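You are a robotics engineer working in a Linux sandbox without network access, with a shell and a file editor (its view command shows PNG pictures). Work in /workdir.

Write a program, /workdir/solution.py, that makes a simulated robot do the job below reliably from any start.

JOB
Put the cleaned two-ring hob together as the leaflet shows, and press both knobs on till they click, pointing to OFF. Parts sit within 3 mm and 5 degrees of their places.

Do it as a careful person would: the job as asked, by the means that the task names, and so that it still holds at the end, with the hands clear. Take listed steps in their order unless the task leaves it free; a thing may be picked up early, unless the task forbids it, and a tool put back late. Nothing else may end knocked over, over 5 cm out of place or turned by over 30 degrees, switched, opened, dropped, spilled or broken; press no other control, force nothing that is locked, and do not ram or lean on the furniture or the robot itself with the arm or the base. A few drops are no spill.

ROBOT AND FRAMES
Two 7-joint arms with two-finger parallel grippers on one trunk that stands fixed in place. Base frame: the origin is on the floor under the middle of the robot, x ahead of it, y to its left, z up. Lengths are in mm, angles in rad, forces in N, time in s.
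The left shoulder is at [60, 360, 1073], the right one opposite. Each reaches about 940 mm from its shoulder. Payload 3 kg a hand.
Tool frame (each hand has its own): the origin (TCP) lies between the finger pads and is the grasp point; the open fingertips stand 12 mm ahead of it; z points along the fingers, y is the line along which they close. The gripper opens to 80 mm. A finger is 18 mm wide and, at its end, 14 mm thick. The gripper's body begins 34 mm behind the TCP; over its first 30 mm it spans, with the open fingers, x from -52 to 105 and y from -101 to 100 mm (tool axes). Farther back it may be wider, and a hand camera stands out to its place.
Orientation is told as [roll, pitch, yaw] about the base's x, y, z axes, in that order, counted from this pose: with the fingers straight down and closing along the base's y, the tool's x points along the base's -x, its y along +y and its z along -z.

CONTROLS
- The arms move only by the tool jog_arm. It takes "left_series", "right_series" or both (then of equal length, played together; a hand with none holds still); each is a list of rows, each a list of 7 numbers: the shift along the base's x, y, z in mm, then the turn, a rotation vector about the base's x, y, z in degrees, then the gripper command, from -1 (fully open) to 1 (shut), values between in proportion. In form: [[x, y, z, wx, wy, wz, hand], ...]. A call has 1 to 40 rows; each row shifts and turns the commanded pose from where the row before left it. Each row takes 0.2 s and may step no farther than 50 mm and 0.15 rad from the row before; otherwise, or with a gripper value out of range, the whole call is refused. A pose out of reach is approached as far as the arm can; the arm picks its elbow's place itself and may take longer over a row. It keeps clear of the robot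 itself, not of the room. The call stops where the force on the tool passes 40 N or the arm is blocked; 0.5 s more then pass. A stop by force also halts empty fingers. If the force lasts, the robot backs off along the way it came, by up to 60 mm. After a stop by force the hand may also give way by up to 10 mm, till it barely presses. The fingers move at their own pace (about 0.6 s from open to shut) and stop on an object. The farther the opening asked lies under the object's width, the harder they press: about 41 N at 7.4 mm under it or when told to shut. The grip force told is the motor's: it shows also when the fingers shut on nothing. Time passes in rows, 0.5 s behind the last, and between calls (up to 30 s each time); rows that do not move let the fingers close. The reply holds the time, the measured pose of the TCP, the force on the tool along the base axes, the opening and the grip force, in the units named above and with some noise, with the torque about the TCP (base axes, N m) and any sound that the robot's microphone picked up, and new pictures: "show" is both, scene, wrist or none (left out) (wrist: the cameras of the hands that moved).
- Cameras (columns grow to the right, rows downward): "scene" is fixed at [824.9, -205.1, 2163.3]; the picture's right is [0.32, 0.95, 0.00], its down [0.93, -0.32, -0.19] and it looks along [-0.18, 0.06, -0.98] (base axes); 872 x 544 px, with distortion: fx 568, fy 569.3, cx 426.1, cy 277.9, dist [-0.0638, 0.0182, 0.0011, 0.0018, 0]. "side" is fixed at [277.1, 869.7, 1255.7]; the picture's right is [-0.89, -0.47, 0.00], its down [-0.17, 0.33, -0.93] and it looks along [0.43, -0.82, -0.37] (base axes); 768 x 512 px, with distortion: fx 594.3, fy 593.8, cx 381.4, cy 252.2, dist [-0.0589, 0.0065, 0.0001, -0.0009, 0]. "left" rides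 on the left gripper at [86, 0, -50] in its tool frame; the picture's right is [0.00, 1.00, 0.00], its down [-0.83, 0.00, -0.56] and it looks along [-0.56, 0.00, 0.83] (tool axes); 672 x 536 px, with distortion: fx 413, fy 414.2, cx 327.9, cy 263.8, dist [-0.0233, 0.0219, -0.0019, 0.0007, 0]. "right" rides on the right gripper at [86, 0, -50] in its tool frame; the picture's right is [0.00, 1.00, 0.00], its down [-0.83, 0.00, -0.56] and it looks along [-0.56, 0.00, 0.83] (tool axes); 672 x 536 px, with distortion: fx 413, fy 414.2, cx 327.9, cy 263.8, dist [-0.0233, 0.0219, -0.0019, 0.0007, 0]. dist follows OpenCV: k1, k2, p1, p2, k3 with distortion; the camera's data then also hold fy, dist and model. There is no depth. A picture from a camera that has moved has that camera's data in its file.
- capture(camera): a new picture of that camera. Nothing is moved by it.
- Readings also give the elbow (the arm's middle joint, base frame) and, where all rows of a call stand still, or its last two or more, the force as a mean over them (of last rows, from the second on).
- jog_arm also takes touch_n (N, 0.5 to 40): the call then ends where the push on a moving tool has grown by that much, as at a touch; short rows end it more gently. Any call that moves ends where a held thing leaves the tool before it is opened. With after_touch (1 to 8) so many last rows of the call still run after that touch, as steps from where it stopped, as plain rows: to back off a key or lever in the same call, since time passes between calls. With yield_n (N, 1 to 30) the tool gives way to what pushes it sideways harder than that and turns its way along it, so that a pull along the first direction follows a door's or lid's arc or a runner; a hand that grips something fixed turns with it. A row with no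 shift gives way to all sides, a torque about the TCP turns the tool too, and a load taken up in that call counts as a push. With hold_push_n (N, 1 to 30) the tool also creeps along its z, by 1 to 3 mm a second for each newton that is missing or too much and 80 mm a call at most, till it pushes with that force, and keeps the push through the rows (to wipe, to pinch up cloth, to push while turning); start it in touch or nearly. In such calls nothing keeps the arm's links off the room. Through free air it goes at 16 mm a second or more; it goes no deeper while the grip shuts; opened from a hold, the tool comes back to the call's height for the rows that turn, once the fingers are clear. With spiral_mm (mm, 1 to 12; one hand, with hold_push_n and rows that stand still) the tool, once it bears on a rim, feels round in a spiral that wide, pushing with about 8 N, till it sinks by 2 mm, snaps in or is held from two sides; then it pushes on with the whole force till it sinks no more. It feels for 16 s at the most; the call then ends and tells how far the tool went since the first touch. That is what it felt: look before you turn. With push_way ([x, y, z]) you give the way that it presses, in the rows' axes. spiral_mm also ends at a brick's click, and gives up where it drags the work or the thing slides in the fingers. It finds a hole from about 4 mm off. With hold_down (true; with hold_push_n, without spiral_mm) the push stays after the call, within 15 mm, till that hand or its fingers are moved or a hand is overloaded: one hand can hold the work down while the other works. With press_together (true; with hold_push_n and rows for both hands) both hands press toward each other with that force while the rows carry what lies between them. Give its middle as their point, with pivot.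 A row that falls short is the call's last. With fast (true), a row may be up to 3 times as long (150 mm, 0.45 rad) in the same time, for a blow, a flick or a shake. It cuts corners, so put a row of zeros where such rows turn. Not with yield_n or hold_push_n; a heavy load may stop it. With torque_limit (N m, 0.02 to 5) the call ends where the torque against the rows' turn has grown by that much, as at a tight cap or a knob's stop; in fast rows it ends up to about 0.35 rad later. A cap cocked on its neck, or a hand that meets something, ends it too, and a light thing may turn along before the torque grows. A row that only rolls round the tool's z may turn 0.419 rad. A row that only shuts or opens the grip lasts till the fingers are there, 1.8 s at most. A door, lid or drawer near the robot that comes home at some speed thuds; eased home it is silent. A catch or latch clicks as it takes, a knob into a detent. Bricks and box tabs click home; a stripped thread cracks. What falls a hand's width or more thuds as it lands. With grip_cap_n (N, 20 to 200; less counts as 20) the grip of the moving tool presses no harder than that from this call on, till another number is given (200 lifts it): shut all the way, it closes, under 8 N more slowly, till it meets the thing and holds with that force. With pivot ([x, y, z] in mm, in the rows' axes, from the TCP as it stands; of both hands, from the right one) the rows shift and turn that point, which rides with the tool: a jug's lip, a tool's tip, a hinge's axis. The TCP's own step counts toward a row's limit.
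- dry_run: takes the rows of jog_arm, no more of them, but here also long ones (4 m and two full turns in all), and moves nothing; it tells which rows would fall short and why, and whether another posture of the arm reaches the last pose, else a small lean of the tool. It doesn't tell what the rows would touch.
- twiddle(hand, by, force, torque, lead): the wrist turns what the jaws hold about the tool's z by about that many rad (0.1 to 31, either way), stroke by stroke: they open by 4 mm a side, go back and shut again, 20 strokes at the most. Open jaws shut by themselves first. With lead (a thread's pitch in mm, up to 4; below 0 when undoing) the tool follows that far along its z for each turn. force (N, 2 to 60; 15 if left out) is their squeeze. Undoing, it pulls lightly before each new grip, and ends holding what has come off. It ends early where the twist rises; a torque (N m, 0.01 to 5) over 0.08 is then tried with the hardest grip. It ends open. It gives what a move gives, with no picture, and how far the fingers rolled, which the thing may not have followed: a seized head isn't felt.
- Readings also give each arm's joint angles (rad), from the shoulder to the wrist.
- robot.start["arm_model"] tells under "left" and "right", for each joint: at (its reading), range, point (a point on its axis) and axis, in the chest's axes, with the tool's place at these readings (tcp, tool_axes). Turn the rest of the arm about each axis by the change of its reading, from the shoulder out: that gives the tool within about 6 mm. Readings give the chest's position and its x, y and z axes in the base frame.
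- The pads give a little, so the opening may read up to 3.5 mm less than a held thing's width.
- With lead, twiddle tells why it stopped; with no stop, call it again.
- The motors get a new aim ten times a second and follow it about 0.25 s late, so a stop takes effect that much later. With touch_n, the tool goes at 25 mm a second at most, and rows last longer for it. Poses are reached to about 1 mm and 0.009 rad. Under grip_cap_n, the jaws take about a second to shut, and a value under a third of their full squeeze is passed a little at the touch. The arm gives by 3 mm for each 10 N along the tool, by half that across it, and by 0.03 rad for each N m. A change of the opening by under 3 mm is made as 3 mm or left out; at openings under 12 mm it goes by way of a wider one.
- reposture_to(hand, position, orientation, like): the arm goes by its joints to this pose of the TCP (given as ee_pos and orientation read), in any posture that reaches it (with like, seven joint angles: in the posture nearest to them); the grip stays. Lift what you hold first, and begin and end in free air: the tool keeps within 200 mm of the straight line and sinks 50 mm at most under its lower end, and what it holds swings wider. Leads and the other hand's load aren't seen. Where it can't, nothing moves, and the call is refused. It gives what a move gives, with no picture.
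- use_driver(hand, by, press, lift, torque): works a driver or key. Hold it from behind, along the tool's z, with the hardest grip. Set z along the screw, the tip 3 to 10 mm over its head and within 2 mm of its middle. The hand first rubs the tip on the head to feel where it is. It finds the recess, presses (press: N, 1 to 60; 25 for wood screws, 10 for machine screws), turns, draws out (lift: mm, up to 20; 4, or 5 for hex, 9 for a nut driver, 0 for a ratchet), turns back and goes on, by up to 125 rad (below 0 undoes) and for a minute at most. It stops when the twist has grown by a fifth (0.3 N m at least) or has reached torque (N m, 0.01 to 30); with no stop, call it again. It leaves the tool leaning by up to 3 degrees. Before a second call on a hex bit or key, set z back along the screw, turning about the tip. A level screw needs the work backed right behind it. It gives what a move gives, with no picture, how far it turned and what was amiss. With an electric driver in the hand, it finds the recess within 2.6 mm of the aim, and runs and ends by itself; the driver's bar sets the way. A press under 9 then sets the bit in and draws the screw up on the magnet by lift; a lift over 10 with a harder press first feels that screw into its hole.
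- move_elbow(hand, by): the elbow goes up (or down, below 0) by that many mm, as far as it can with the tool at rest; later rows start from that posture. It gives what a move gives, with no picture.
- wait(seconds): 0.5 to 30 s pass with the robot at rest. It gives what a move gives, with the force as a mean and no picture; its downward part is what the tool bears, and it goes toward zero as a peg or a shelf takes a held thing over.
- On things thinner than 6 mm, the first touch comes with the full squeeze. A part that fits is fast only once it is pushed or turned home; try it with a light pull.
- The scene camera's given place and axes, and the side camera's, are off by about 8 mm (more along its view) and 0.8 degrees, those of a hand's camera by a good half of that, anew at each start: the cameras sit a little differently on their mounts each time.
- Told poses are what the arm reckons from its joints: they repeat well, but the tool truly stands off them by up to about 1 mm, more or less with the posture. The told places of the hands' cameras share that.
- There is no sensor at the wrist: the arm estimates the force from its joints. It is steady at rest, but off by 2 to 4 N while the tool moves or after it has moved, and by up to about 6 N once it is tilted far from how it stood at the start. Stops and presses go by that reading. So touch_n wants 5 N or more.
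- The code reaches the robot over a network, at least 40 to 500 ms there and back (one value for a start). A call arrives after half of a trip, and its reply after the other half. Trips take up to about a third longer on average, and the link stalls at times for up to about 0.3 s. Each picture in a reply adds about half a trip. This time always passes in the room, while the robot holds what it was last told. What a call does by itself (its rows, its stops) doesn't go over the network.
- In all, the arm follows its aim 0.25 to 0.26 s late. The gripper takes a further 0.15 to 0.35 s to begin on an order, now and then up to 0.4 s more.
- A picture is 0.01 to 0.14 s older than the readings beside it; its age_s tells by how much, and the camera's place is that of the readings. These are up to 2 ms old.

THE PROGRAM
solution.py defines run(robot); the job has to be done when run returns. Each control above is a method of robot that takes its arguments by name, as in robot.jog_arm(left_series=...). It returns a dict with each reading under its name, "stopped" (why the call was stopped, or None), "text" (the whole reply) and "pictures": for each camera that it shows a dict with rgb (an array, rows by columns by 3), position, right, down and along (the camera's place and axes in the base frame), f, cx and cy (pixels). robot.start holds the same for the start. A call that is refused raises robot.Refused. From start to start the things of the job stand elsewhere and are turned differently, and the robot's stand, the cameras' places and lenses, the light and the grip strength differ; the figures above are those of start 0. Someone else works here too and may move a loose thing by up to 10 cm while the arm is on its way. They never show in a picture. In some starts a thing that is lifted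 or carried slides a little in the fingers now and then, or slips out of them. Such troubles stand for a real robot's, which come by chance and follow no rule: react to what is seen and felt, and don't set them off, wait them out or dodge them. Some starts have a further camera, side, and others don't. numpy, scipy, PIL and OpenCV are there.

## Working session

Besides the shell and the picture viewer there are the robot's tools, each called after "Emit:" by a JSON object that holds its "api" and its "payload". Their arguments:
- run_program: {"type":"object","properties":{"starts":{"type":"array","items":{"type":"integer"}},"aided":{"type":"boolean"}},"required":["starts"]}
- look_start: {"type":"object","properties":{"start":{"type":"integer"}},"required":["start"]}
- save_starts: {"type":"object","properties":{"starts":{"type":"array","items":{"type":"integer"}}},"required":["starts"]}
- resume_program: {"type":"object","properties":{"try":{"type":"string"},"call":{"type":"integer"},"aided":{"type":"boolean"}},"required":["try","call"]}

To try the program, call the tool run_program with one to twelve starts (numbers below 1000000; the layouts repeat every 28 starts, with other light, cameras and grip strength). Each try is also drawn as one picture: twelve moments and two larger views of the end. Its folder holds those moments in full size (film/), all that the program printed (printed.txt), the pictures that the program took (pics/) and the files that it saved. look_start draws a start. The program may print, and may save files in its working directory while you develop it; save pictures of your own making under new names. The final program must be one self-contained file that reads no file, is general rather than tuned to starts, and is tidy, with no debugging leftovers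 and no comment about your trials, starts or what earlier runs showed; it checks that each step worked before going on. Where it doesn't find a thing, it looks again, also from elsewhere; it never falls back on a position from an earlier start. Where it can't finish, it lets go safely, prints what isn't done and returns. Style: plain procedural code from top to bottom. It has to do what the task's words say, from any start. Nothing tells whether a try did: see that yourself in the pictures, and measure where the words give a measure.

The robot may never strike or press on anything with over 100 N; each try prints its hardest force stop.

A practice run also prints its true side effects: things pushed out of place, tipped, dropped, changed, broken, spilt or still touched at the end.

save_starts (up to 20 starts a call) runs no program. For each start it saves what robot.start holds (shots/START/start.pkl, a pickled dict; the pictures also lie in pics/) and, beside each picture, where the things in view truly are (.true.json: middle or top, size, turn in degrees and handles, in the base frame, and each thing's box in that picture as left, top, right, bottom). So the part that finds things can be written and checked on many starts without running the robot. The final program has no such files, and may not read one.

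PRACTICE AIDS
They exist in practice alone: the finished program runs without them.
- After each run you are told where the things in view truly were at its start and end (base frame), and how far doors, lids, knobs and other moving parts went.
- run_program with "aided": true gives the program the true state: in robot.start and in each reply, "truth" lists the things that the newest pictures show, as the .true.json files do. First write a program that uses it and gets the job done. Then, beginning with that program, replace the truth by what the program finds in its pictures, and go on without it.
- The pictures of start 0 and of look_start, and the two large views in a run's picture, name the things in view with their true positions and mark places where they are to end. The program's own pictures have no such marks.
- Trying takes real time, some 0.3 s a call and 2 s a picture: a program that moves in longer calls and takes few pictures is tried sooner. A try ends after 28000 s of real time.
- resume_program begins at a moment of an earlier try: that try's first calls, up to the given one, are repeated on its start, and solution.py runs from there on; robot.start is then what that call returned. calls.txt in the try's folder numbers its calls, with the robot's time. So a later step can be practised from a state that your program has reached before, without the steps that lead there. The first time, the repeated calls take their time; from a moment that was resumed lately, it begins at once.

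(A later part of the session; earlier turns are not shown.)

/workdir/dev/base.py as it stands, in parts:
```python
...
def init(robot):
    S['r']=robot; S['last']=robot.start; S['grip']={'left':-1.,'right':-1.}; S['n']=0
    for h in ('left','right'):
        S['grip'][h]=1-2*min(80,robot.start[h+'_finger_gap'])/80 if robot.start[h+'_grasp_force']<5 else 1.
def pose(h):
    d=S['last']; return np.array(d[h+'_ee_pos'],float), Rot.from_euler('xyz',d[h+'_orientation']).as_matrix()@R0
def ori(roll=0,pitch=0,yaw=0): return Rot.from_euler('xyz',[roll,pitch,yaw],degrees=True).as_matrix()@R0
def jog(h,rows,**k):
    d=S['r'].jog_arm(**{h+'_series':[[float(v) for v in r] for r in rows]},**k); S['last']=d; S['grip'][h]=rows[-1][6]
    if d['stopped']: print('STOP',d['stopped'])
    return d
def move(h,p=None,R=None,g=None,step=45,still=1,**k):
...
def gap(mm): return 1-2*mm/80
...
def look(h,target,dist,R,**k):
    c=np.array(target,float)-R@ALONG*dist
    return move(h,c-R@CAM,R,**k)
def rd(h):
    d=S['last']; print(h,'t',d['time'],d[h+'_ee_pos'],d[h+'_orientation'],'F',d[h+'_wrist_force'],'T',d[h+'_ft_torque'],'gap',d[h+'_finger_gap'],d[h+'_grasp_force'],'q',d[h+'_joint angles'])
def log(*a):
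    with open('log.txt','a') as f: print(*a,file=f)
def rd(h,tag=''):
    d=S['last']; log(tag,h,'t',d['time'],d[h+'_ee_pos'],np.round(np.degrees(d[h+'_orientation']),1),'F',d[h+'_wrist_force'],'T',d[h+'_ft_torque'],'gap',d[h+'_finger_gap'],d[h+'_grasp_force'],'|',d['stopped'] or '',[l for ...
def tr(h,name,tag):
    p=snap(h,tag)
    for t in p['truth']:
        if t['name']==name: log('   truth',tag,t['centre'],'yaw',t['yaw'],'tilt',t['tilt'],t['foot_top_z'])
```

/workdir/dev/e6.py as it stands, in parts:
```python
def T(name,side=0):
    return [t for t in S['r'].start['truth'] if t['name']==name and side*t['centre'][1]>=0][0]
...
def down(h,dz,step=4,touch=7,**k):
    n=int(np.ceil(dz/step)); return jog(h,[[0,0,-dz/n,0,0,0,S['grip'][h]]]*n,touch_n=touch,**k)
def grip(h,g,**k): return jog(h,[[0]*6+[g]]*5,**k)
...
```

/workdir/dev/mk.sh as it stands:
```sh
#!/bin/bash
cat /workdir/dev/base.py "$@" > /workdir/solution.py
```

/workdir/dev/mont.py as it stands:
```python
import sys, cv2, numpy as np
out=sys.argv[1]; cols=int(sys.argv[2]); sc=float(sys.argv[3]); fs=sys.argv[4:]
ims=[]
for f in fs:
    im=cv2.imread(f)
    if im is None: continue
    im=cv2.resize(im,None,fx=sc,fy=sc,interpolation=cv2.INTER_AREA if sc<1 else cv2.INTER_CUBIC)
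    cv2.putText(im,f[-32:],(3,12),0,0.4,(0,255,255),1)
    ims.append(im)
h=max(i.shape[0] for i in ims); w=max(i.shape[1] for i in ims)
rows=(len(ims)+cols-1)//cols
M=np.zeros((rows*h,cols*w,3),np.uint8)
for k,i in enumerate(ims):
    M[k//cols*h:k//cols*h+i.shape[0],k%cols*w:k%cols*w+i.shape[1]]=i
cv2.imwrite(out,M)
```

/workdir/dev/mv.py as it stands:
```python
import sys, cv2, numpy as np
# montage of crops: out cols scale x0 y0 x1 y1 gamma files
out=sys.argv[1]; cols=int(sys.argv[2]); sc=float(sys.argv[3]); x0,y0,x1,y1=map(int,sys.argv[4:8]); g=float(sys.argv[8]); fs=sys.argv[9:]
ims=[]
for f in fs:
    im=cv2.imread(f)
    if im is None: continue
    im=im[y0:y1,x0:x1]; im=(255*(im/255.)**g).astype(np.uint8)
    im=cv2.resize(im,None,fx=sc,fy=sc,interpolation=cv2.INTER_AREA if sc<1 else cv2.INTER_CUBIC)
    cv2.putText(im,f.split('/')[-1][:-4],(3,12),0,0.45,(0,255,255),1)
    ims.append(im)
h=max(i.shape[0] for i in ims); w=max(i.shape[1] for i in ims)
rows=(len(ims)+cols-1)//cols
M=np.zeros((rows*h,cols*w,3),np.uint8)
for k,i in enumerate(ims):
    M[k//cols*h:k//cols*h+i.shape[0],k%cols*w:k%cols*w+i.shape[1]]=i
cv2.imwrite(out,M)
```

```bash
cd /workdir; d=runs/008_start2; cat $d/log.txt | cut -c1-210;  python3 dev/mv.py /tmp/a.png 6 0.8 140 130 530 536 0.7 $d/head_{0,2,3,4,5}.png $d/knob_{0,2,3,4,4b,5}.png $d/ring_{0,2,3,4,5}.png $d/cap_{0,2,3,4,5}.png
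```

```text
a right t 4.5 [600.2, -400.7, 1049.4] [0.  0.1 0. ] F [0.3, -0.8, 0.1] T [0.09, 0.01, 0.15] gap 80.0 0.1 |  []
[0.3, 0, 0] right t 5.9 [600.3, -400.6, 1049.6] [0. 0. 0.] F [0.3, -0.8, 0.1] T [0.1, 0.0, 0.15] gap 80.0 0.0 |  []
[0.3, 0, 0] right t 7.2 [600.3, -400.6, 1049.6] [0. 0. 0.] F [0.3, -0.8, 0.1] T [0.11, 0.0, 0.14] gap 80.0 0.1 |  []
[0, 0.5, 0] right t 8.4 [600.3, -400.0, 1049.5] [0. 0. 0.] F [0.4, -0.2, -0.2] T [0.07, 0.02, 0.09] gap 80.0 0.1 |  []
[0, -0.5, 0] right t 9.7 [600.2, -400.6, 1049.8] [0. 0. 0.] F [0.3, -0.6, 0.3] T [0.11, 0.04, 0.1] gap 80.0 0.0 |  []
[0, 0, 0.5] right t 11.0 [600.1, -400.5, 1050.9] [0. 0. 0.] F [0.1, 0.0, 0.2] T [0.03, 0.1, 0.09] gap 80.0 0.1 |  []
[0, 0, -1] right t 12.3 [600.8, -400.6, 1049.3] [0. 0. 0.] F [0.3, -1.1, 0.5] T [0.06, 0.04, 0.08] gap 80.0 0.0 |  []
[-1, 1, 0] right t 13.6 [599.7, -399.4, 1049.2] [0. 0. 0.] F [0.0, -1.7, 0.2] T [0.22, 0.07, 0.11] gap 80.0 0.1 |  []
[0, 0, 0] right t 14.9 [599.6, -399.5, 1049.2] [0. 0. 0.] F [0.0, -1.7, 0.3] T [0.21, 0.08, 0.11] gap 80.0 0.0 |  []
[0, 0, 0] right t 16.2 [599.6, -399.5, 1049.2] [0. 0. 0.] F [0.0, -1.6, 0.3] T [0.21, 0.07, 0.11] gap 80.0 0.0 |  []
servohead aim [ 600.8 -594.8  847. ] right t 21.0 [601.0, -594.2, 846.5] [ 0.1 -0.3 40. ] F [1.3, -1.2, -0.4] T [0.13, 0.07, 0.0] gap 80.0 0.2 |  []
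servohead aim [ 600.8 -594.8  847. ] right t 22.3 [601.1, -595.3, 847.8] [-0.3  0.  40. ] F [1.0, -1.5, -0.1] T [0.23, 0.03, 0.01] gap 80.0 0.1 |  []
servohead aim [ 600.8 -594.8  847. ] right t 23.6 [601.1, -594.7, 846.6] [ 0.4  0.1 40. ] F [0.3, -1.7, -0.6] T [0.15, -0.06, 0.2] gap 80.0 0.1 |  []
head shut right t 26.6 [601.2, -594.7, 846.9] [ 0.4  0.1 40. ] F [0.4, -1.7, -0.5] T [0.15, -0.04, 0.2] gap 58.5 35.7 |  []
   truth head_1 [597.0, -598.0, 836.0] yaw -50.0 tilt 0 [823.0, 849.0]
head up right t 29.1 [600.0, -594.9, 1010.7] [ 0.4  0.1 40. ] F [-0.4, -1.1, -1.4] T [0.12, -0.1, -0.04] gap 58.5 35.8 |  []
   truth head_2 [596.0, -598.0, 999.0] yaw -50.0 tilt 0 [986.0, 1013.0]
servohead aim [729.  50. 954.] right t 35.0 [728.9, 50.1, 953.1] [-0.1 -0.1  0.2] F [0.0, -3.9, 0.1] T [0.26, -0.04, 0.11] gap 58.5 35.7 |  []
servohead aim [729.  50. 954.] right t 36.4 [728.8, 50.0, 954.1] [-0.1  0.  -0.3] F [0.0, -4.0, 0.4] T [0.33, -0.07, 0.05] gap 58.5 35.6 |  []
   truth head_3 [724.0, 49.0, 943.0] yaw -90.0 tilt 0 [930.0, 957.0]
head touch right t 39.9 [729.1, 50.0, 927.7] [-0.1  0.  -0.3] F [0.1, -2.0, 1.3] T [0.25, -0.1, 0.08] gap 58.5 35.4 | stopped in row 10 (right hand): the force on the tool changed by as much as was asked; the c
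   truth head_4 [724.0, 50.0, 917.0] yaw -90.0 tilt 0 [904.0, 930.0]
head open right t 42.8 [729.1, 50.0, 927.7] [-0.1  0.  -0.3] F [0.0, -1.8, 1.1] T [0.18, -0.11, 0.1] gap 71.5 0.1 |  []
   truth head_5 [724.0, 50.0, 917.0] yaw -90.0 tilt 0 [904.0, 930.0]
servoknob aim [ 608.  -741.   845.5] right t 54.7 [607.9, -740.8, 844.9] [ -0.2  -0.2 174. ] F [0.1, -2.3, -1.3] T [0.26, 0.02, 0.06] gap 35.5 0.1 |  []
servoknob aim [ 608.  -741.   845.5] right t 56.0 [608.0, -740.9, 845.8] [ 3.000e-01 -1.000e-01  1.739e+02] F [0.9, -1.8, -1.1] T [0.21, -0.04, 0.09] gap 35.5 0.1 |  []
knob shut right t 58.9 [607.8, -740.8, 847.0] [ 3.000e-01 -1.000e-01  1.739e+02] F [1.1, -1.6, -0.9] T [0.18, 0.0, 0.0] gap 11.2 36.1 |  []
   truth knob_1 [901.0, 492.0, 837.0] yaw -72.0 tilt 0 [823.0, 852.0]
   truth knob_1 [608.0, -741.0, 835.0] yaw 84.0 tilt 1 [820.0, 849.0]
knob up right t 61.3 [607.8, -740.9, 1009.8] [ 3.000e-01 -1.000e-01  1.739e+02] F [-0.9, -2.0, -0.8] T [0.19, -0.28, 0.11] gap 11.2 36.4 |  []
   truth knob_2 [901.0, 492.0, 837.0] yaw -72.0 tilt 0 [823.0, 852.0]
   truth knob_2 [608.0, -741.0, 997.0] yaw 84.0 tilt 1 [983.0, 1012.0]
servoknob aim [ 601.1 -119.1  955.5] right t 68.9 [600.7, -119.7, 955.0] [-0.5  0.  -0.2] F [0.5, -3.3, -1.5] T [0.38, -0.1, 0.05] gap 11.2 36.2 |  []
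servoknob aim [ 601.1 -119.1  955.5] right t 70.2 [601.3, -119.6, 955.4] [ 0.   0.  -0.3] F [0.6, -2.6, -1.0] T [0.29, -0.15, 0.05] gap 11.2 35.7 |  []
servoknob aim [ 601.1 -119.1  955.5] right t 71.5 [601.3, -118.6, 955.6] [0.  0.  0.2] F [0.5, -2.5, -1.3] T [0.35, -0.08, 0.07] gap 11.2 36.4 |  []
   truth knob_3 [901.0, 492.0, 837.0] yaw -72.0 tilt 0 [823.0, 852.0]
   truth knob_3 [601.0, -119.0, 943.0] yaw -90.0 tilt 0 [928.0, 957.0]
knob touch right t 74.8 [601.5, -119.2, 928.4] [0.  0.  0.2] F [0.3, -2.3, 0.4] T [0.21, -0.05, 0.04] gap 11.2 36.0 | stopped in row 9 (right hand): the force on the tool changed by as much as was asked; the co
   truth knob_4 [901.0, 492.0, 837.0] yaw -72.0 tilt 0 [823.0, 852.0]
   truth knob_4 [601.0, -120.0, 916.0] yaw -90.0 tilt 0 [901.0, 930.0]
knob push right t 79.3 [601.3, -119.4, 926.9] [ 0.  -0.1  0.2] F [-9.3, -9.1, 24.6] T [0.15, 0.13, 0.06] gap 11.2 35.8 |  ['heard: snap']
time: 79.3
left_ee_pos: [479.2, 429.3, 1150.4]
left_orientation: [0.0, 0.002, 0.0]
left_wrist_force: [-1.2, 1.9, -0.8]
left_mean force: [-1.21, 2.01, -0.81]
left_ft_torque: [-0.21, -0.15, -0.03]
left_finger_gap: 80.0
left_grasp_force: 0.0
left_joint angles: [0.066, -0.428, -0.199, 2.297, -0.086, 1.2
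   truth knob_4b [901.0, 492.0, 837.0] yaw -72.0 tilt 0 [823.0, 852.0]
   truth knob_4b [601.0, -120.0, 915.0] yaw -90.0 tilt 0 [900.0, 929.0]
knob open right t 83.3 [601.3, -119.5, 926.9] [ 0.1 -0.1  0.2] F [-0.4, -2.2, -0.5] T [0.21, -0.13, 0.14] gap 24.3 0.0 |  []
   truth knob_5 [901.0, 492.0, 837.0] yaw -72.0 tilt 0 [823.0, 852.0]
   truth knob_5 [601.0, -120.0, 915.0] yaw -90.0 tilt 0 [900.0, 929.0]
servoring aim [691.  455.  843.5] left t 95.2 [690.6, 455.0, 843.9] [0.  0.1 0.1] F [0.0, -0.1, 0.2] T [0.16, -0.05, 0.01] gap 80.0 0.0 |  []
servoring aim [691.  455.  843.5] left t 96.4 [690.6, 454.9, 843.9] [0.  0.1 0. ] F [0.1, -0.2, 0.2] T [0.18, -0.05, 0.02] gap 80.0 0.1 |  []
servoring aim [691.  455.  843.5] left t 97.7 [691.5, 455.0, 842.7] [ 0.1 -0.4  0. ] F [-0.3, 0.4, -0.3] T [0.05, -0.03, 0.05] gap 80.0 0.0 |  []
ring shut left t 100.7 [691.5, 454.9, 842.7] [ 0.  -0.4 -0.4] F [-0.7, 0.2, -0.1] T [0.06, -0.03, 0.06] gap 58.6 36.4 |  []
   truth ring_1 [691.0, 455.0, 832.0] yaw -90.0 tilt 0 [823.0, 842.0]
ring up left t 103.1 [690.6, 455.2, 1010.0] [ 0.  -0.4 -0.4] F [-1.0, 1.6, -2.1] T [-0.25, -0.22, -0.03] gap 58.6 36.4 |  []
   truth ring_2 [690.0, 455.0, 999.0] yaw -90.0 tilt 0 [990.0, 1009.0]
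servoring aim [729.   50.  967.5] left t 108.0 [729.0, 50.6, 967.4] [0.  0.1 0.1] F [-0.3, 2.8, -0.5] T [-0.31, -0.07, -0.24] gap 58.6 35.9 |  []
servoring aim [729.   50.  967.5] left t 109.3 [729.1, 50.5, 967.4] [0.  0.1 0.1] F [-0.3, 2.7, -0.1] T [-0.28, -0.03, -0.25] gap 58.6 36.2 |  []
servoring aim [729.   50.  967.5] left t 110.6 [729.4, 49.4, 967.9] [0.  0.1 0.1] F [-0.1, 3.0, -0.1] T [-0.29, -0.02, -0.22] gap 58.6 35.8 |  []
   truth ring_3 [728.0, 49.0, 958.0] yaw -90.0 tilt 1 [948.0, 967.0]
ring touch left t 114.1 [729.8, 49.7, 941.9] [0.  0.1 0.1] F [-0.8, 1.4, 0.5] T [-0.06, -0.18, -0.07] gap 58.6 36.1 | stopped in row 10 (left hand): the force on the tool changed by as much as was asked; the co
   truth ring_4 [729.0, 49.0, 932.0] yaw -90.0 tilt 0 [922.0, 941.0]
ring open left t 117.1 [728.8, 49.3, 942.0] [0.  0.  0.1] F [-0.3, 1.8, 0.2] T [-0.07, -0.1, -0.07] gap 71.5 0.1 |  []
   truth ring_5 [728.0, 49.0, 931.0] yaw -90.0 tilt 0 [922.0, 941.0]
servocap aim [789.  500.  841.2] left t 126.7 [789.2, 500.3, 840.7] [-0.1  0.1  0.1] F [-0.2, 1.4, 0.1] T [-0.17, 0.06, 0.11] gap 79.6 0.0 |  []
servocap aim [789.  500.  841.2] left t 128.0 [789.3, 500.3, 841.1] [-0.1  0.   0.1] F [-0.2, 1.4, 0.3] T [-0.16, 0.07, 0.12] gap 79.6 0.1 |  []
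servocap aim [789.  500.  841.2] left t 129.3 [788.1, 500.1, 841.3] [0.4 0.  0.1] F [0.0, 1.5, 0.6] T [-0.17, 0.01, 0.11] gap 79.6 0.1 |  []
cap shut left t 132.2 [788.0, 500.1, 841.2] [0.4 0.  0.1] F [0.0, 1.7, 0.6] T [-0.2, 0.01, 0.1] gap 58.3 36.1 |  []
   truth cap_1 [789.0, 500.0, 830.0] yaw -172.0 tilt 0 [823.0, 837.0]
cap up left t 134.7 [789.1, 500.2, 1010.9] [0.4 0.  0.1] F [0.9, 0.6, -1.3] T [0.0, 0.21, -0.05] gap 58.3 35.9 |  []
   truth cap_2 [790.0, 500.0, 999.0] yaw -172.0 tilt 0 [992.0, 1006.0]
servocap aim [729.   50.  978.2] left t 139.8 [728.2, 50.1, 977.9] [-0.2  0.  -0.1] F [-0.2, 2.2, 0.3] T [-0.33, -0.11, 0.04] gap 58.3 35.5 |  []
servocap aim [729.   50.  978.2] left t 141.1 [729.3, 50.0, 978.6] [ 0.3 -0.1  0.4] F [0.0, 1.2, 1.2] T [-0.24, -0.17, 0.08] gap 58.3 35.6 |  []
servocap aim [729.   50.  978.2] left t 142.4 [729.1, 49.6, 978.2] [-0.2 -0.1 -0.1] F [-0.1, 1.2, 1.0] T [-0.22, -0.2, 0.05] gap 58.3 35.6 |  []
   truth cap_3 [730.0, 49.0, 967.0] yaw -172.0 tilt 1 [960.0, 974.0]
cap touch left t 145.8 [729.8, 49.7, 953.2] [-0.2 -0.1 -0.1] F [-0.2, 0.0, 1.6] T [-0.02, 0.08, 0.16] gap 58.3 36.2 | stopped in row 9 (left hand): the force on the tool changed by as much as was asked; the com
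   truth cap_4 [730.0, 49.0, 942.0] yaw -172.0 tilt 0 [935.0, 949.0]
cap open left t 148.7 [729.7, 49.7, 953.3] [-0.2 -0.1 -0.1] F [-0.3, 0.1, 1.0] T [-0.06, 0.1, 0.17] gap 72.3 0.0 |  []
   truth cap_5 [730.0, 49.0, 942.0] yaw -172.0 tilt 0 [935.0, 949.0]
```

View /tmp/a.png

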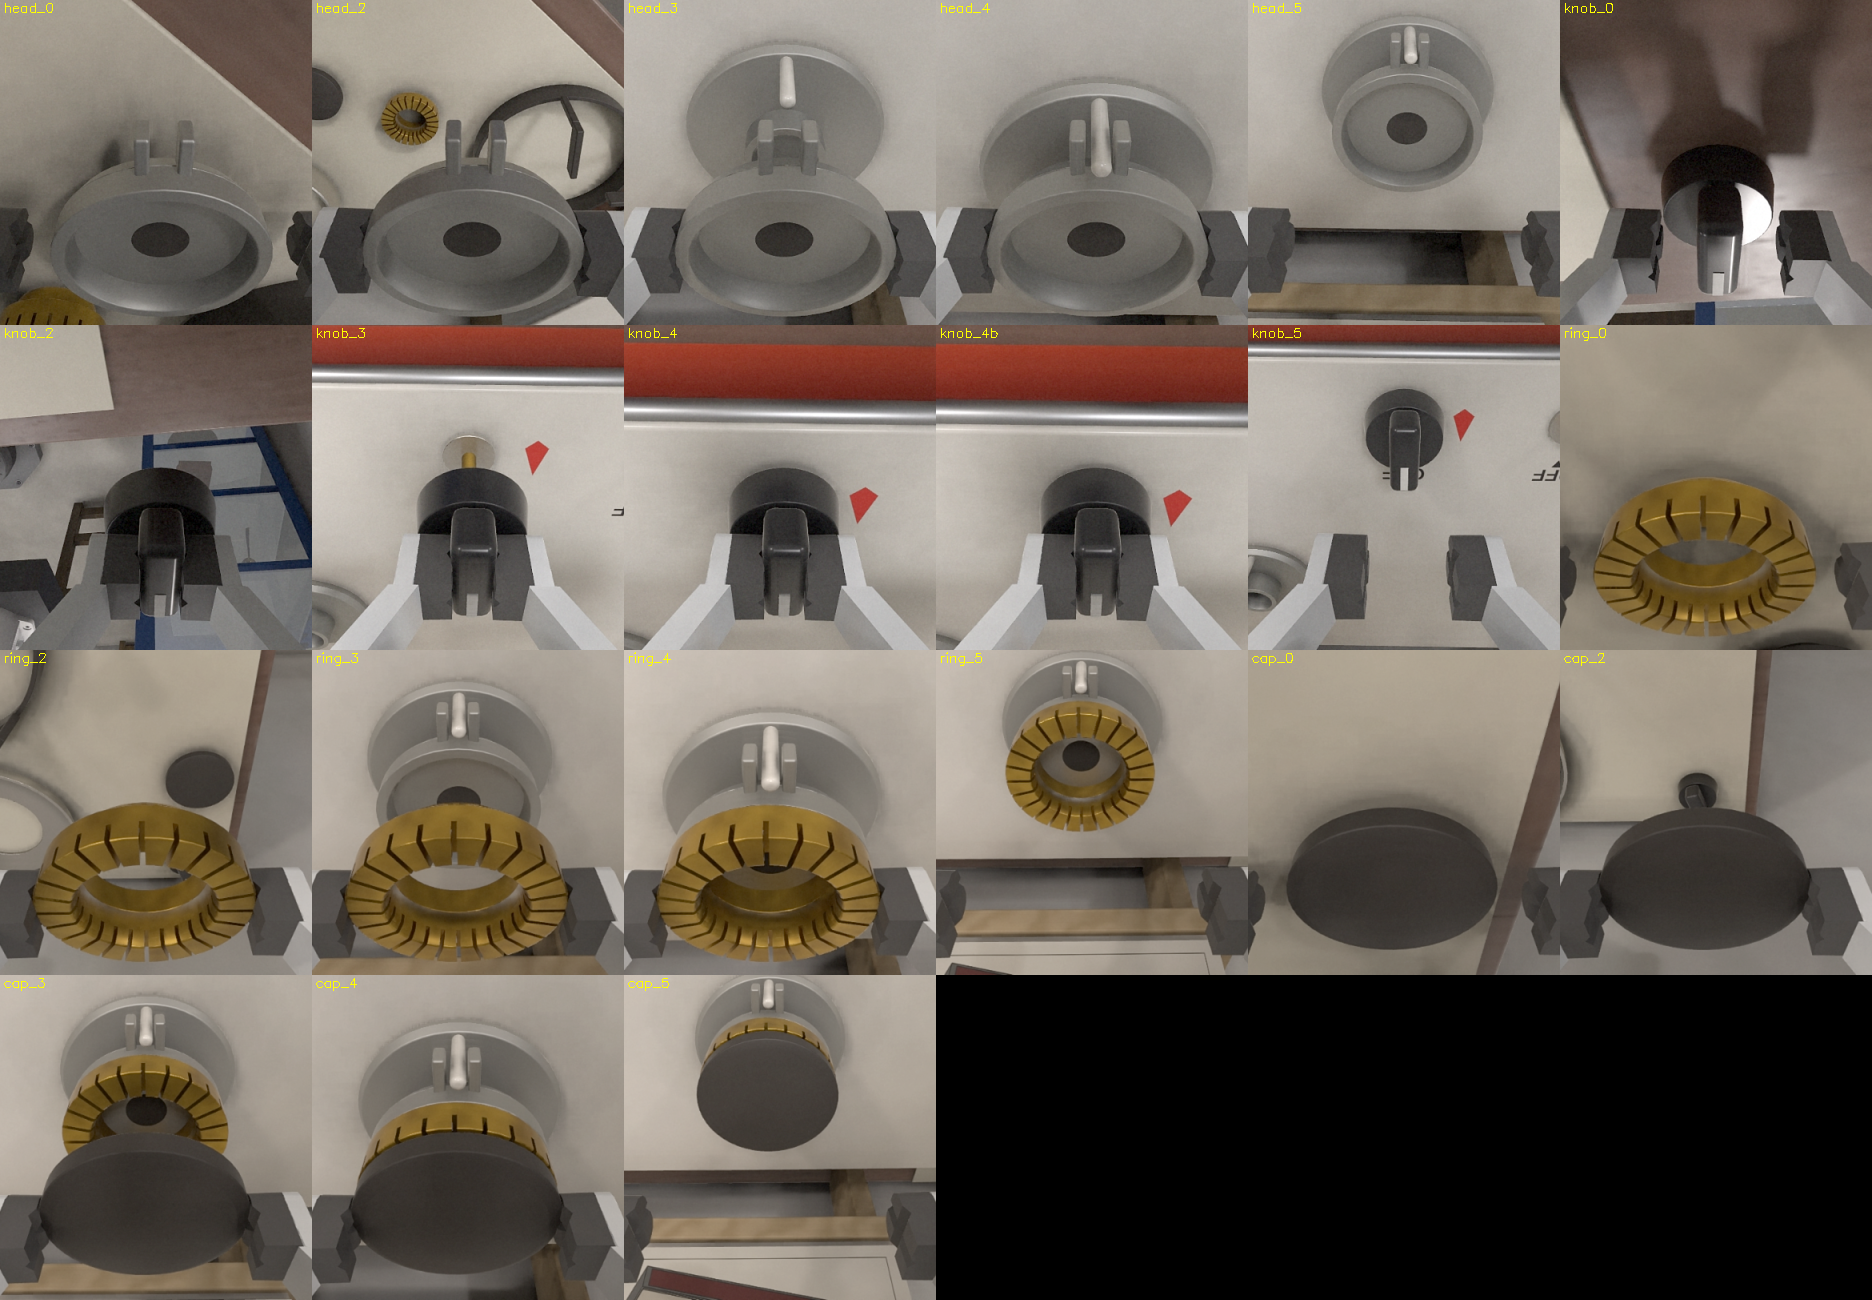

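```bash
cd /workdir; sed -n '1,/^def run/p' dev/e6.py | head -n -1 > dev/e7.py; cat >> dev/e7.py <<'E'
def run(robot):
    init(robot)
    hy=T('two-ring hob')['centre'][1]+10
    move('left',[480,430,1150],ori())
    h='right'
    t=T('two-ring hob knob',-1); xy=t['centre'][:2]; R=ori(0,0,t['yaw']+90)
    move(h,[*xy,1010],R,gap(35),still=0); move(h,[*xy,880]); move(h,[*xy,845.5]); grip(h,1); move(h,[*xy,1000]); tr(h,'two-ring hob knob','k0')
    c=np.array([601.1,hy-39.1])
    for dx,dy,dw in((1,0,0),(2,0,0),(3,0,0),(-1,0,0),(-2,0,0),(0,1,0),(0,2,0),(0,-2,0),(0,0,4),(0,0,8),(0,0,15),(0,0,30)):
        move(h,[*(c+[dx,dy]),945],ori(0,0,dw)); down(h,22,touch=6); rd(h,f'{dx} {dy} {dw}'); p=pose(h)[0]; move(h,[p[0],p[1],950])
    move(h,[*(c+[2,-2]),945],ori(0,0,0)); down(h,22,touch=6); rd(h,'pre')
    d=jog(h,[[0]*6+[1]]*10,hold_push_n=25,spiral_mm=5); rd(h,'spiral'); log([l for l in d['text'].split('\n') if not l.startswith(('left','right','chest'))]); tr(h,'two-ring hob knob','k1')
    grip(h,gap(30)); move(h,[*c,1000]); look(h,[*c,900],150,ori()); tr(h,'two-ring hob knob','k2')
    move(h,[480,-430,1150],ori())
    h='left'
    # pan
    t=T('large drip pan'); x,y=t['centre'][:2]; r=77
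    R=ori(-14,0,0); move(h,[x,y+r,1000],R,gap(34),still=0); move(h,[x,y+r,845]); grip(h,1); rd(h,'pan'); move(h,[x,y+r,1010]); tr(h,'large drip pan','p0')
    move(h,[729,hy+130+r,1010],still=0); move(h,[729,hy+130+r,965]); tr(h,'large drip pan','p1'); down(h,55,touch=7); rd(h,'pan down'); tr(h,'large drip pan','p2'); grip(h,gap(24)); p=pose(h)[0]; move(h,[p[0],p[1],1010]); look(h,[729,hy+130,900],200,ori()); tr(h,'large drip pan','p3')
    t=T('large pan support'); x,y=t['centre'][:2]; u=np.array([-1,1])/2**.5*52
    R=ori(0,0,-45); move(h,[x+u[0],y+u[1],1010],R,gap(30),still=0); move(h,[x+u[0],y+u[1],886]); grip(h,1); rd(h,'sup'); move(h,[x+u[0],y+u[1],1040]); tr(h,'large pan support','s0')
    move(h,[729+u[0],hy+130+u[1],1040],still=0); move(h,[729+u[0],hy+130+u[1],990]); tr(h,'large pan support','s1'); down(h,40,touch=9); rd(h,'sup down'); tr(h,'large pan support','s2'); grip(h,gap(24)); p=pose(h)[0]; move(h,[p[0],p[1],1060]); look(h,[729,hy+130,920],220,ori()); tr(h,'large pan support','s3')
    move(h,[480,430,1150],ori())
    h='right'
    t=T('wok ring'); x,y=t['centre'][:2]; r=61.5
    R=ori(0,0,0); move(h,[x-r,y,1000],ori(0,-12,90),gap(34),still=0); move(h,[x-r,y,843],ori(0,0,90)); rd(h,'wok'); grip(h,1); rd(h,'wok'); move(h,[x-r,y,950]); move(h,[650,y,1050],still=0); tr(h,'wok ring','w0')
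    move(h,[729-r,hy+130,1050],still=0); move(h,[729-r,hy+130,1005]); tr(h,'wok ring','w1'); down(h,30,touch=7); rd(h,'wok down'); tr(h,'wok ring','w2'); grip(h,gap(24)); p=pose(h)[0]; move(h,[p[0],p[1],1060]); look(h,[729,hy+130,950],200,ori()); tr(h,'wok ring','w3')
E
dev/mk.sh dev/e7.py
```

```text
(no output)
```

Emit:
{"api": "run_program", "payload": {"starts": [2], "aided": true}}

```text
start 2: the program ran to its end; ended at 174 s after 96 calls; force stops 0; side effects: none; picture: runs/009_start2/film.png
truly, at the start (base frame, mm): large drip pan middle [851.0, 305.0, 832.0], turned -90.0 degrees; large burner head middle [597.0, -598.0, 836.0], turned -50.0 degrees; large flame ring middle [691.0, 455.0, 832.0], turned -90.0 degrees; large burner cap middle [789.0, 500.0, 830.0], turned -172.0 degrees; large pan support middle [654.0, 300.0, 861.0], turned -90.0 degrees; small drip pan middle [831.0, -455.0, 832.0], turned -90.0 degrees; small burner head middle [585.0, 471.0, 836.0], turned -49.0 degrees; small flame ring middle [691.0, -580.0, 832.0], turned -90.0 degrees; small burner cap middle [726.0, -655.0, 830.0], turned -90.0 degrees; small pan support middle [644.0, -450.0, 856.0], turned -90.0 degrees; wok ring middle [873.0, -624.0, 835.0], turned 53.0 degrees; two-ring hob knob middle [901.0, 492.0, 837.0], turned -72.0 degrees; two-ring hob knob middle [608.0, -741.0, 834.0], turned 84.0 degrees; leaflet middle [898.0, -80.0, 1090.0], turned -90.0 degrees; two-ring hob middle [701.0, -90.0, 875.0], turned -90.0 degrees
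truly, at the end (base frame, mm): large drip pan middle [728.0, 50.0, 907.0], turned -89.0 degrees; large burner head middle [597.0, -598.0, 836.0], turned -50.0 degrees; large flame ring middle [691.0, 455.0, 832.0], turned -90.0 degrees; large burner cap middle [789.0, 500.0, 830.0], turned -172.0 degrees; large pan support middle [729.0, 50.0, 936.0], turned -90.0 degrees; small drip pan middle [831.0, -455.0, 832.0], turned -90.0 degrees; small burner head middle [585.0, 471.0, 836.0], turned -49.0 degrees; small flame ring middle [691.0, -580.0, 832.0], turned -90.0 degrees; small burner cap middle [726.0, -655.0, 830.0], turned -90.0 degrees; small pan support middle [644.0, -450.0, 856.0], turned -90.0 degrees; wok ring middle [730.0, 50.0, 976.0], turned 52.0 degrees; two-ring hob knob middle [901.0, 492.0, 837.0], turned -72.0 degrees; two-ring hob knob middle [601.0, -120.0, 915.0], turned -90.0 degrees; leaflet middle [899.0, -81.0, 1090.0], turned -90.0 degrees; two-ring hob middle [701.0, -90.0, 875.0], turned -90.0 degrees; drying mat middle [750.0, 370.0, 821.0], turned -90.0 degrees
truly, parts that move: top right dish cupboard drawer slides from 0 (shut) to 308 (open) mm: 0 at the start, 0 to 0 on the way, 0 at the end; right dish cupboard door turns from 0 (shut) to 108 (open) degrees: 0 at the start, 0 to 0 on the way, 0 at the end; top left dish cupboard drawer slides from 0 (shut) to 308 (open) mm: 0 at the start, 0 to 0 on the way, 0 at the end
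 as far along as the tool got
STOP stopped in row 4 (right hand): the force on the tool changed by as much as was asked; the commanded pose now lies on the row's line, as far along as the tool got
STOP stopped in row 6 (right hand): the force on the tool changed by as much as was asked; the commanded pose now lies on the row's line, as far along as the tool got
STOP stopped in row 5 (right hand): the force on the tool changed by as much as was asked; the commanded pose now lies on the row's line, as far along as the tool got
STOP stopped in row 6 (right hand): the force on the tool changed by as much as was asked; the commanded pose now lies on the row's line, as far along as the tool got
STOP stopped in row 5 (right hand): the force on the tool changed by as much as was asked; the commanded pose now lies on the row's line, as far along as the tool got
STOP stopped in row 4 (right hand): the force on the tool changed by as much as was asked; the commanded pose now lies on the row's line, as far along as the tool got
STOP stopped in row 6 (right hand): the force on the tool changed by as much as was asked; the commanded pose now lies on the row's line, as far along as the tool got
STOP stopped in row 6 (right hand): the force on the tool changed by as much as was asked; the commanded pose now lies on the row's line, as far along as the tool got
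STOP stopped in row 6 (right hand): the force on the tool changed by as much as was asked; the commanded pose now lies on the row's line, as far along as the tool got
STOP stopped in row 6 (right hand): the force on the tool changed by as much as was asked; the commanded pose now lies on the row's line, as far along as the tool got
STOP stopped in row 4 (right hand): the force on the tool changed by as much as was asked; the commanded pose now lies on the row's line, as far along as the tool got
STOP stopped in row 10 (right hand): it sank and bears again, or is held from two sides; the commanded pose is now the measured one
STOP stopped in row 12 (left hand): the force on the tool changed by as much as was asked; the commanded pose now lies on the row's line, as far along as the tool got
STOP stopped in row 10 (left hand): the force on the tool changed by as much as was asked; the commanded pose now lies on the row's line, as far along as the tool got
STOP stopped in row 8 (right hand): the force on the tool changed by as much as was asked; the commanded pose now lies on the row's line, as far along as the tool got
```

```bash
cd /workdir; sed -i "s/    if d\['stopped'\]: print('STOP',d\['stopped'\])//" dev/base.py; d=runs/009_start2; cat $d/log.txt | sed 's/stopped in row.*//' | cut -c1-400 | grep -v "901.0, 492";  python3 dev/mont.py /tmp/a.png 4 0.7 $d/p{0,1,2,3}.png $d/s{0,1,2,3}.png $d/w{0,1,2,3}.png
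```

```text
   truth k0 [608.0, -742.0, 989.0] yaw 84.0 tilt 1 [974.0, 1004.0]
1 0 0 right t 23.2 [601.4, -119.3, 927.4] [0.1 0.2 0.1] F [0.4, -2.6, 0.3] T [0.34, 0.13, 0.08] gap 11.2 35.8 | 
2 0 0 right t 27.5 [603.1, -119.3, 937.0] [-0.3 -0.3  0.1] F [-0.7, -1.3, -0.3] T [0.16, -0.15, 0.14] gap 11.2 35.8 | 
3 0 0 right t 31.8 [604.4, -118.3, 937.6] [ 0.2  0.2 -0.4] F [-0.3, -1.9, 0.6] T [0.26, -0.2, 0.1] gap 11.2 35.3 | 
-1 0 0 right t 36.6 [600.7, -119.6, 927.4] [ 0.1 -0.3  0.2] F [1.5, -1.8, 0.0] T [0.35, -0.04, 0.1] gap 11.2 36.3 | 
-2 0 0 right t 41.0 [600.1, -118.5, 936.5] [-0.3  0.3  0.2] F [0.5, -2.1, -0.2] T [0.22, -0.09, 0.1] gap 11.2 36.2 | 
0 1 0 right t 46.1 [601.2, -119.0, 927.5] [ 0.1 -0.3  0.2] F [0.1, -3.8, 0.2] T [0.31, 0.02, 0.11] gap 11.2 35.8 | 
0 2 0 right t 50.5 [601.4, -116.5, 937.5] [ 0.2  0.2 -0.3] F [0.0, 0.1, 0.2] T [0.13, -0.02, 0.13] gap 11.2 36.1 | 
0 -2 0 right t 54.8 [601.0, -120.6, 936.6] [-0.4 -0.3  0.2] F [0.4, -1.8, -0.1] T [0.2, -0.03, 0.15] gap 11.2 36.3 | 
0 0 4 right t 59.6 [601.3, -119.0, 927.4] [0.  0.  3.8] F [0.8, -2.0, -0.2] T [0.18, -0.01, 0.02] gap 11.2 36.0 | 
0 0 8 right t 64.4 [601.0, -118.9, 927.4] [0. 0. 8.] F [-0.9, -3.0, 0.9] T [0.45, -0.15, 0.12] gap 11.2 36.4 | 
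0 0 15 right t 69.2 [601.2, -119.0, 927.5] [ 0.   0.  15.1] F [0.5, -2.4, 0.1] T [0.32, -0.05, 0.01] gap 11.2 35.8 | 
0 0 30 right t 74.3 [601.5, -119.1, 927.5] [ 0.   0.1 30.2] F [-0.3, -1.7, 0.2] T [0.28, -0.06, 0.09] gap 11.2 35.6 | 
pre right t 79.3 [602.9, -120.8, 937.0] [ 0.   0.1 -0.3] F [0.8, -1.4, -1.1] T [0.11, -0.04, 0.02] gap 11.2 35.7 | 
spiral right t 83.0 [601.1, -119.5, 926.3] [ 0.1  0.2 -0.3] F [0.9, -1.1, -0.3] T [0.21, 0.2, 0.13] gap 11.2 35.2 | 
['time: 83.0', 'the right tool went since the first touch: [-1.7, 1.2, -10.9]', 'heard: snap', '
   truth k1 [601.0, -120.0, 915.0] yaw -90.0 tilt 0 [900.0, 929.0]
   truth k2 [601.0, -120.0, 915.0] yaw -90.0 tilt 0 [900.0, 929.0]
pan left t 99.4 [851.2, 381.4, 845.8] [-14.5   0.    0. ] F [1.4, 1.3, 2.5] T [-0.45, 0.16, 0.07] gap 1.9 36.2 |  []
   truth p0 [849.0, 305.0, 981.0] yaw -90.0 tilt 11 [956.0, 1005.0]
   truth p1 [729.0, 48.0, 936.0] yaw -90.0 tilt 11 [911.0, 960.0]
pan down left t 109.7 [729.6, 126.2, 928.6] [-14.9   0.   -0.1] F [-1.1, 0.4, 3.3] T [-0.23, -0.08, 0.0] gap 1.5 36.2 | 
   truth p2 [729.0, 45.0, 911.0] yaw -90.0 tilt 3 [898.0, 924.0]
   truth p3 [729.0, 45.0, 911.0] yaw -90.0 tilt 3 [898.0, 924.0]
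sup left t 122.6 [617.4, 337.7, 887.0] [  0.   -0.1 -45.1] F [-0.9, 1.0, -0.2] T [-0.45, -0.25, -0.21] gap 4.8 36.4 |  []
   truth s0 [654.0, 300.0, 1013.0] yaw -90.0 tilt 0 [974.0, 1052.0]
   truth s1 [729.0, 50.0, 964.0] yaw -90.0 tilt 0 [925.0, 1003.0]
sup down left t 132.1 [692.3, 86.8, 961.9] [  0.    0.  -45.1] F [0.2, 2.0, -2.4] T [0.02, 0.13, 0.03] gap 4.8 36.0 | 
   truth s2 [729.0, 50.0, 936.0] yaw -90.0 tilt 0 [898.0, 974.0]
   truth s3 [729.0, 50.0, 936.0] yaw -90.0 tilt 0 [898.0, 974.0]
wok right t 148.5 [811.8, -623.9, 842.6] [ 0.  -0.2 90. ] F [0.3, -2.3, -1.6] T [0.27, 0.05, 0.11] gap 34.4 0.2 |  []
wok right t 150.8 [811.7, -624.0, 842.9] [ 0.  -0.2 90. ] F [0.0, -2.4, -0.8] T [0.37, 0.12, 0.12] gap 3.8 36.7 |  []
   truth w0 [712.0, -624.0, 1041.0] yaw 53.0 tilt 0 [1029.0, 1053.0]
   truth w1 [729.0, 50.0, 997.0] yaw 53.0 tilt 0 [985.0, 1010.0]
wok down right t 165.0 [668.0, 50.1, 984.0] [-0.3 -0.3 89.9] F [-0.1, -1.6, -1.0] T [0.38, 0.07, 0.24] gap 3.8 35.9 | 
   truth w2 [729.0, 50.0, 976.0] yaw 52.0 tilt 0 [964.0, 989.0]
   truth w3 [730.0, 50.0, 976.0] yaw 52.0 tilt 0 [964.0, 988.0]
```

View /tmp/a.png

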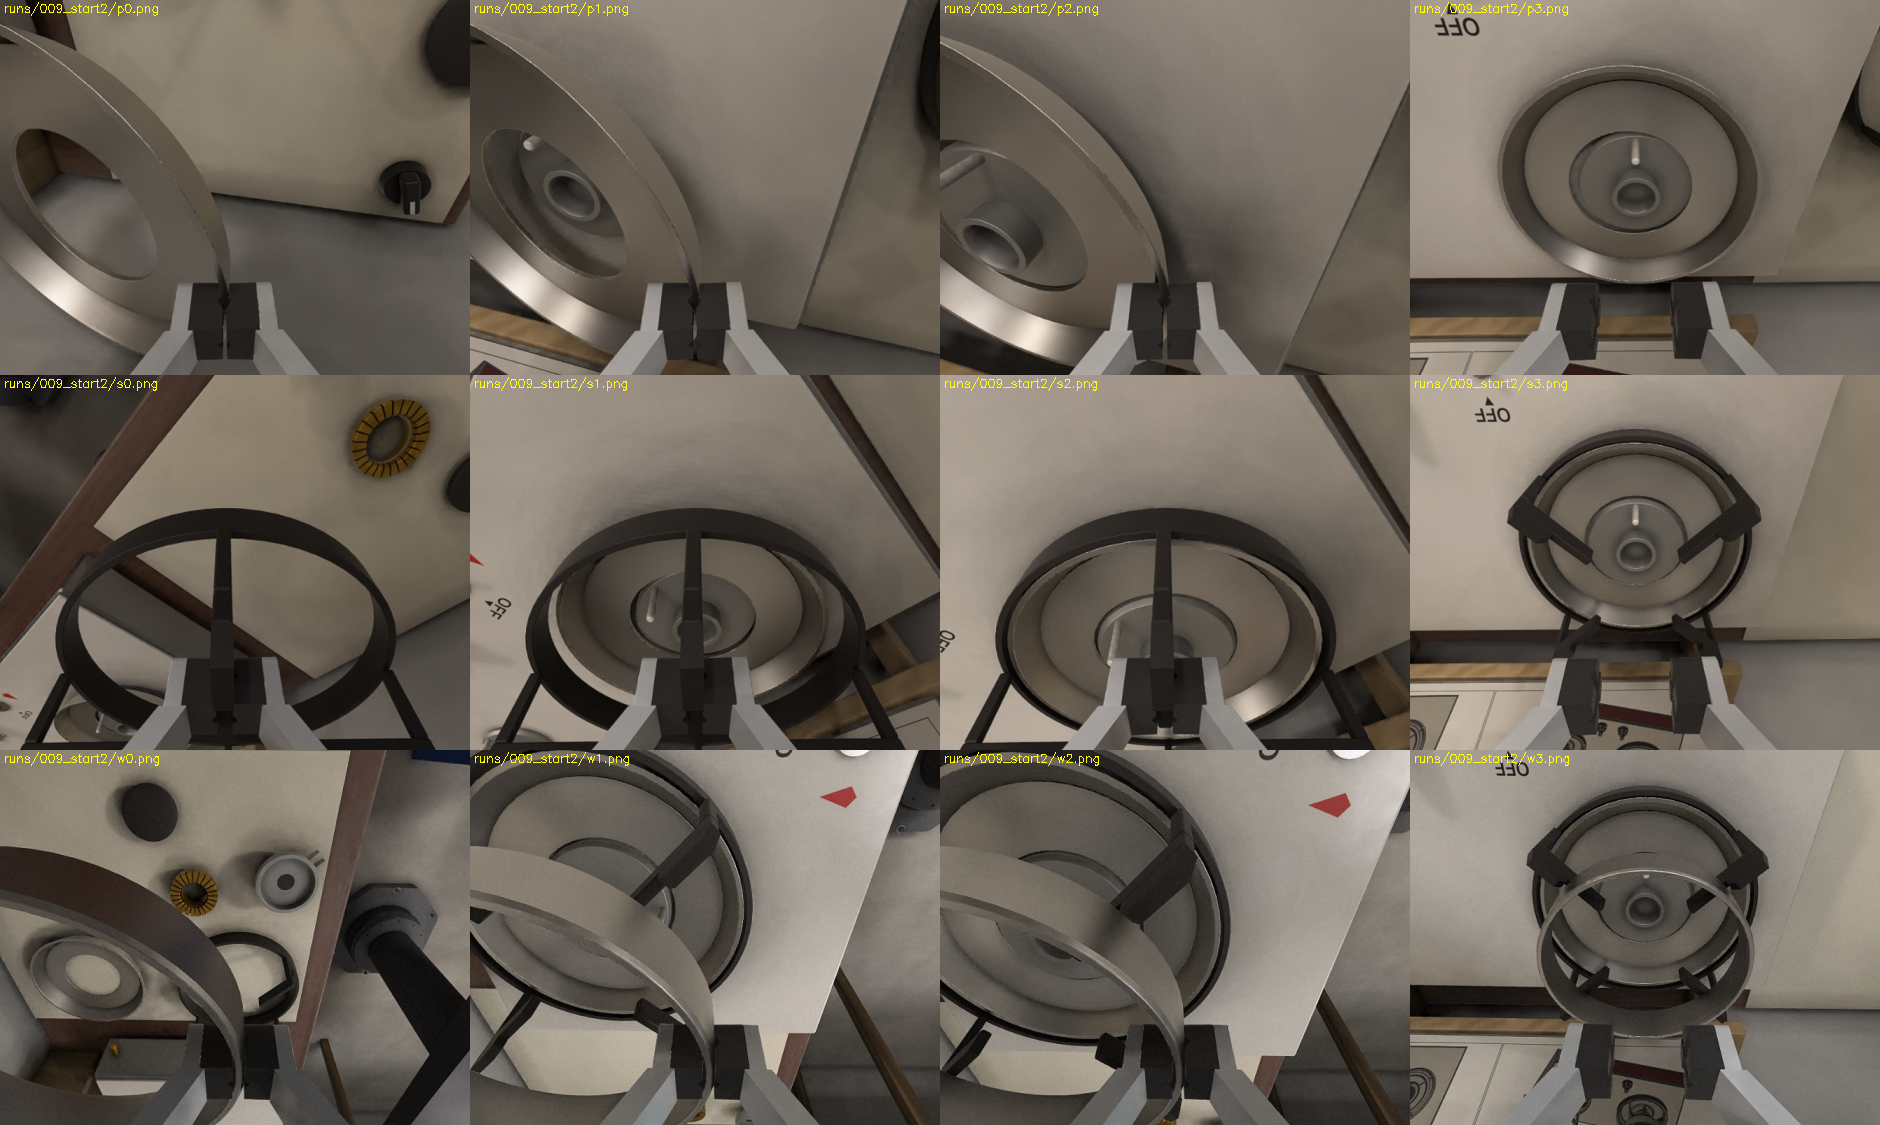

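```bash
cd /workdir; python3 dev/mont.py /tmp/a.png 4 0.7 runs/007_start{3,7,8,10,13,14,17,19,21,22,25}/right_sur1.png runs/007_start8/left_sur1.png
```

```text
(no output)
```

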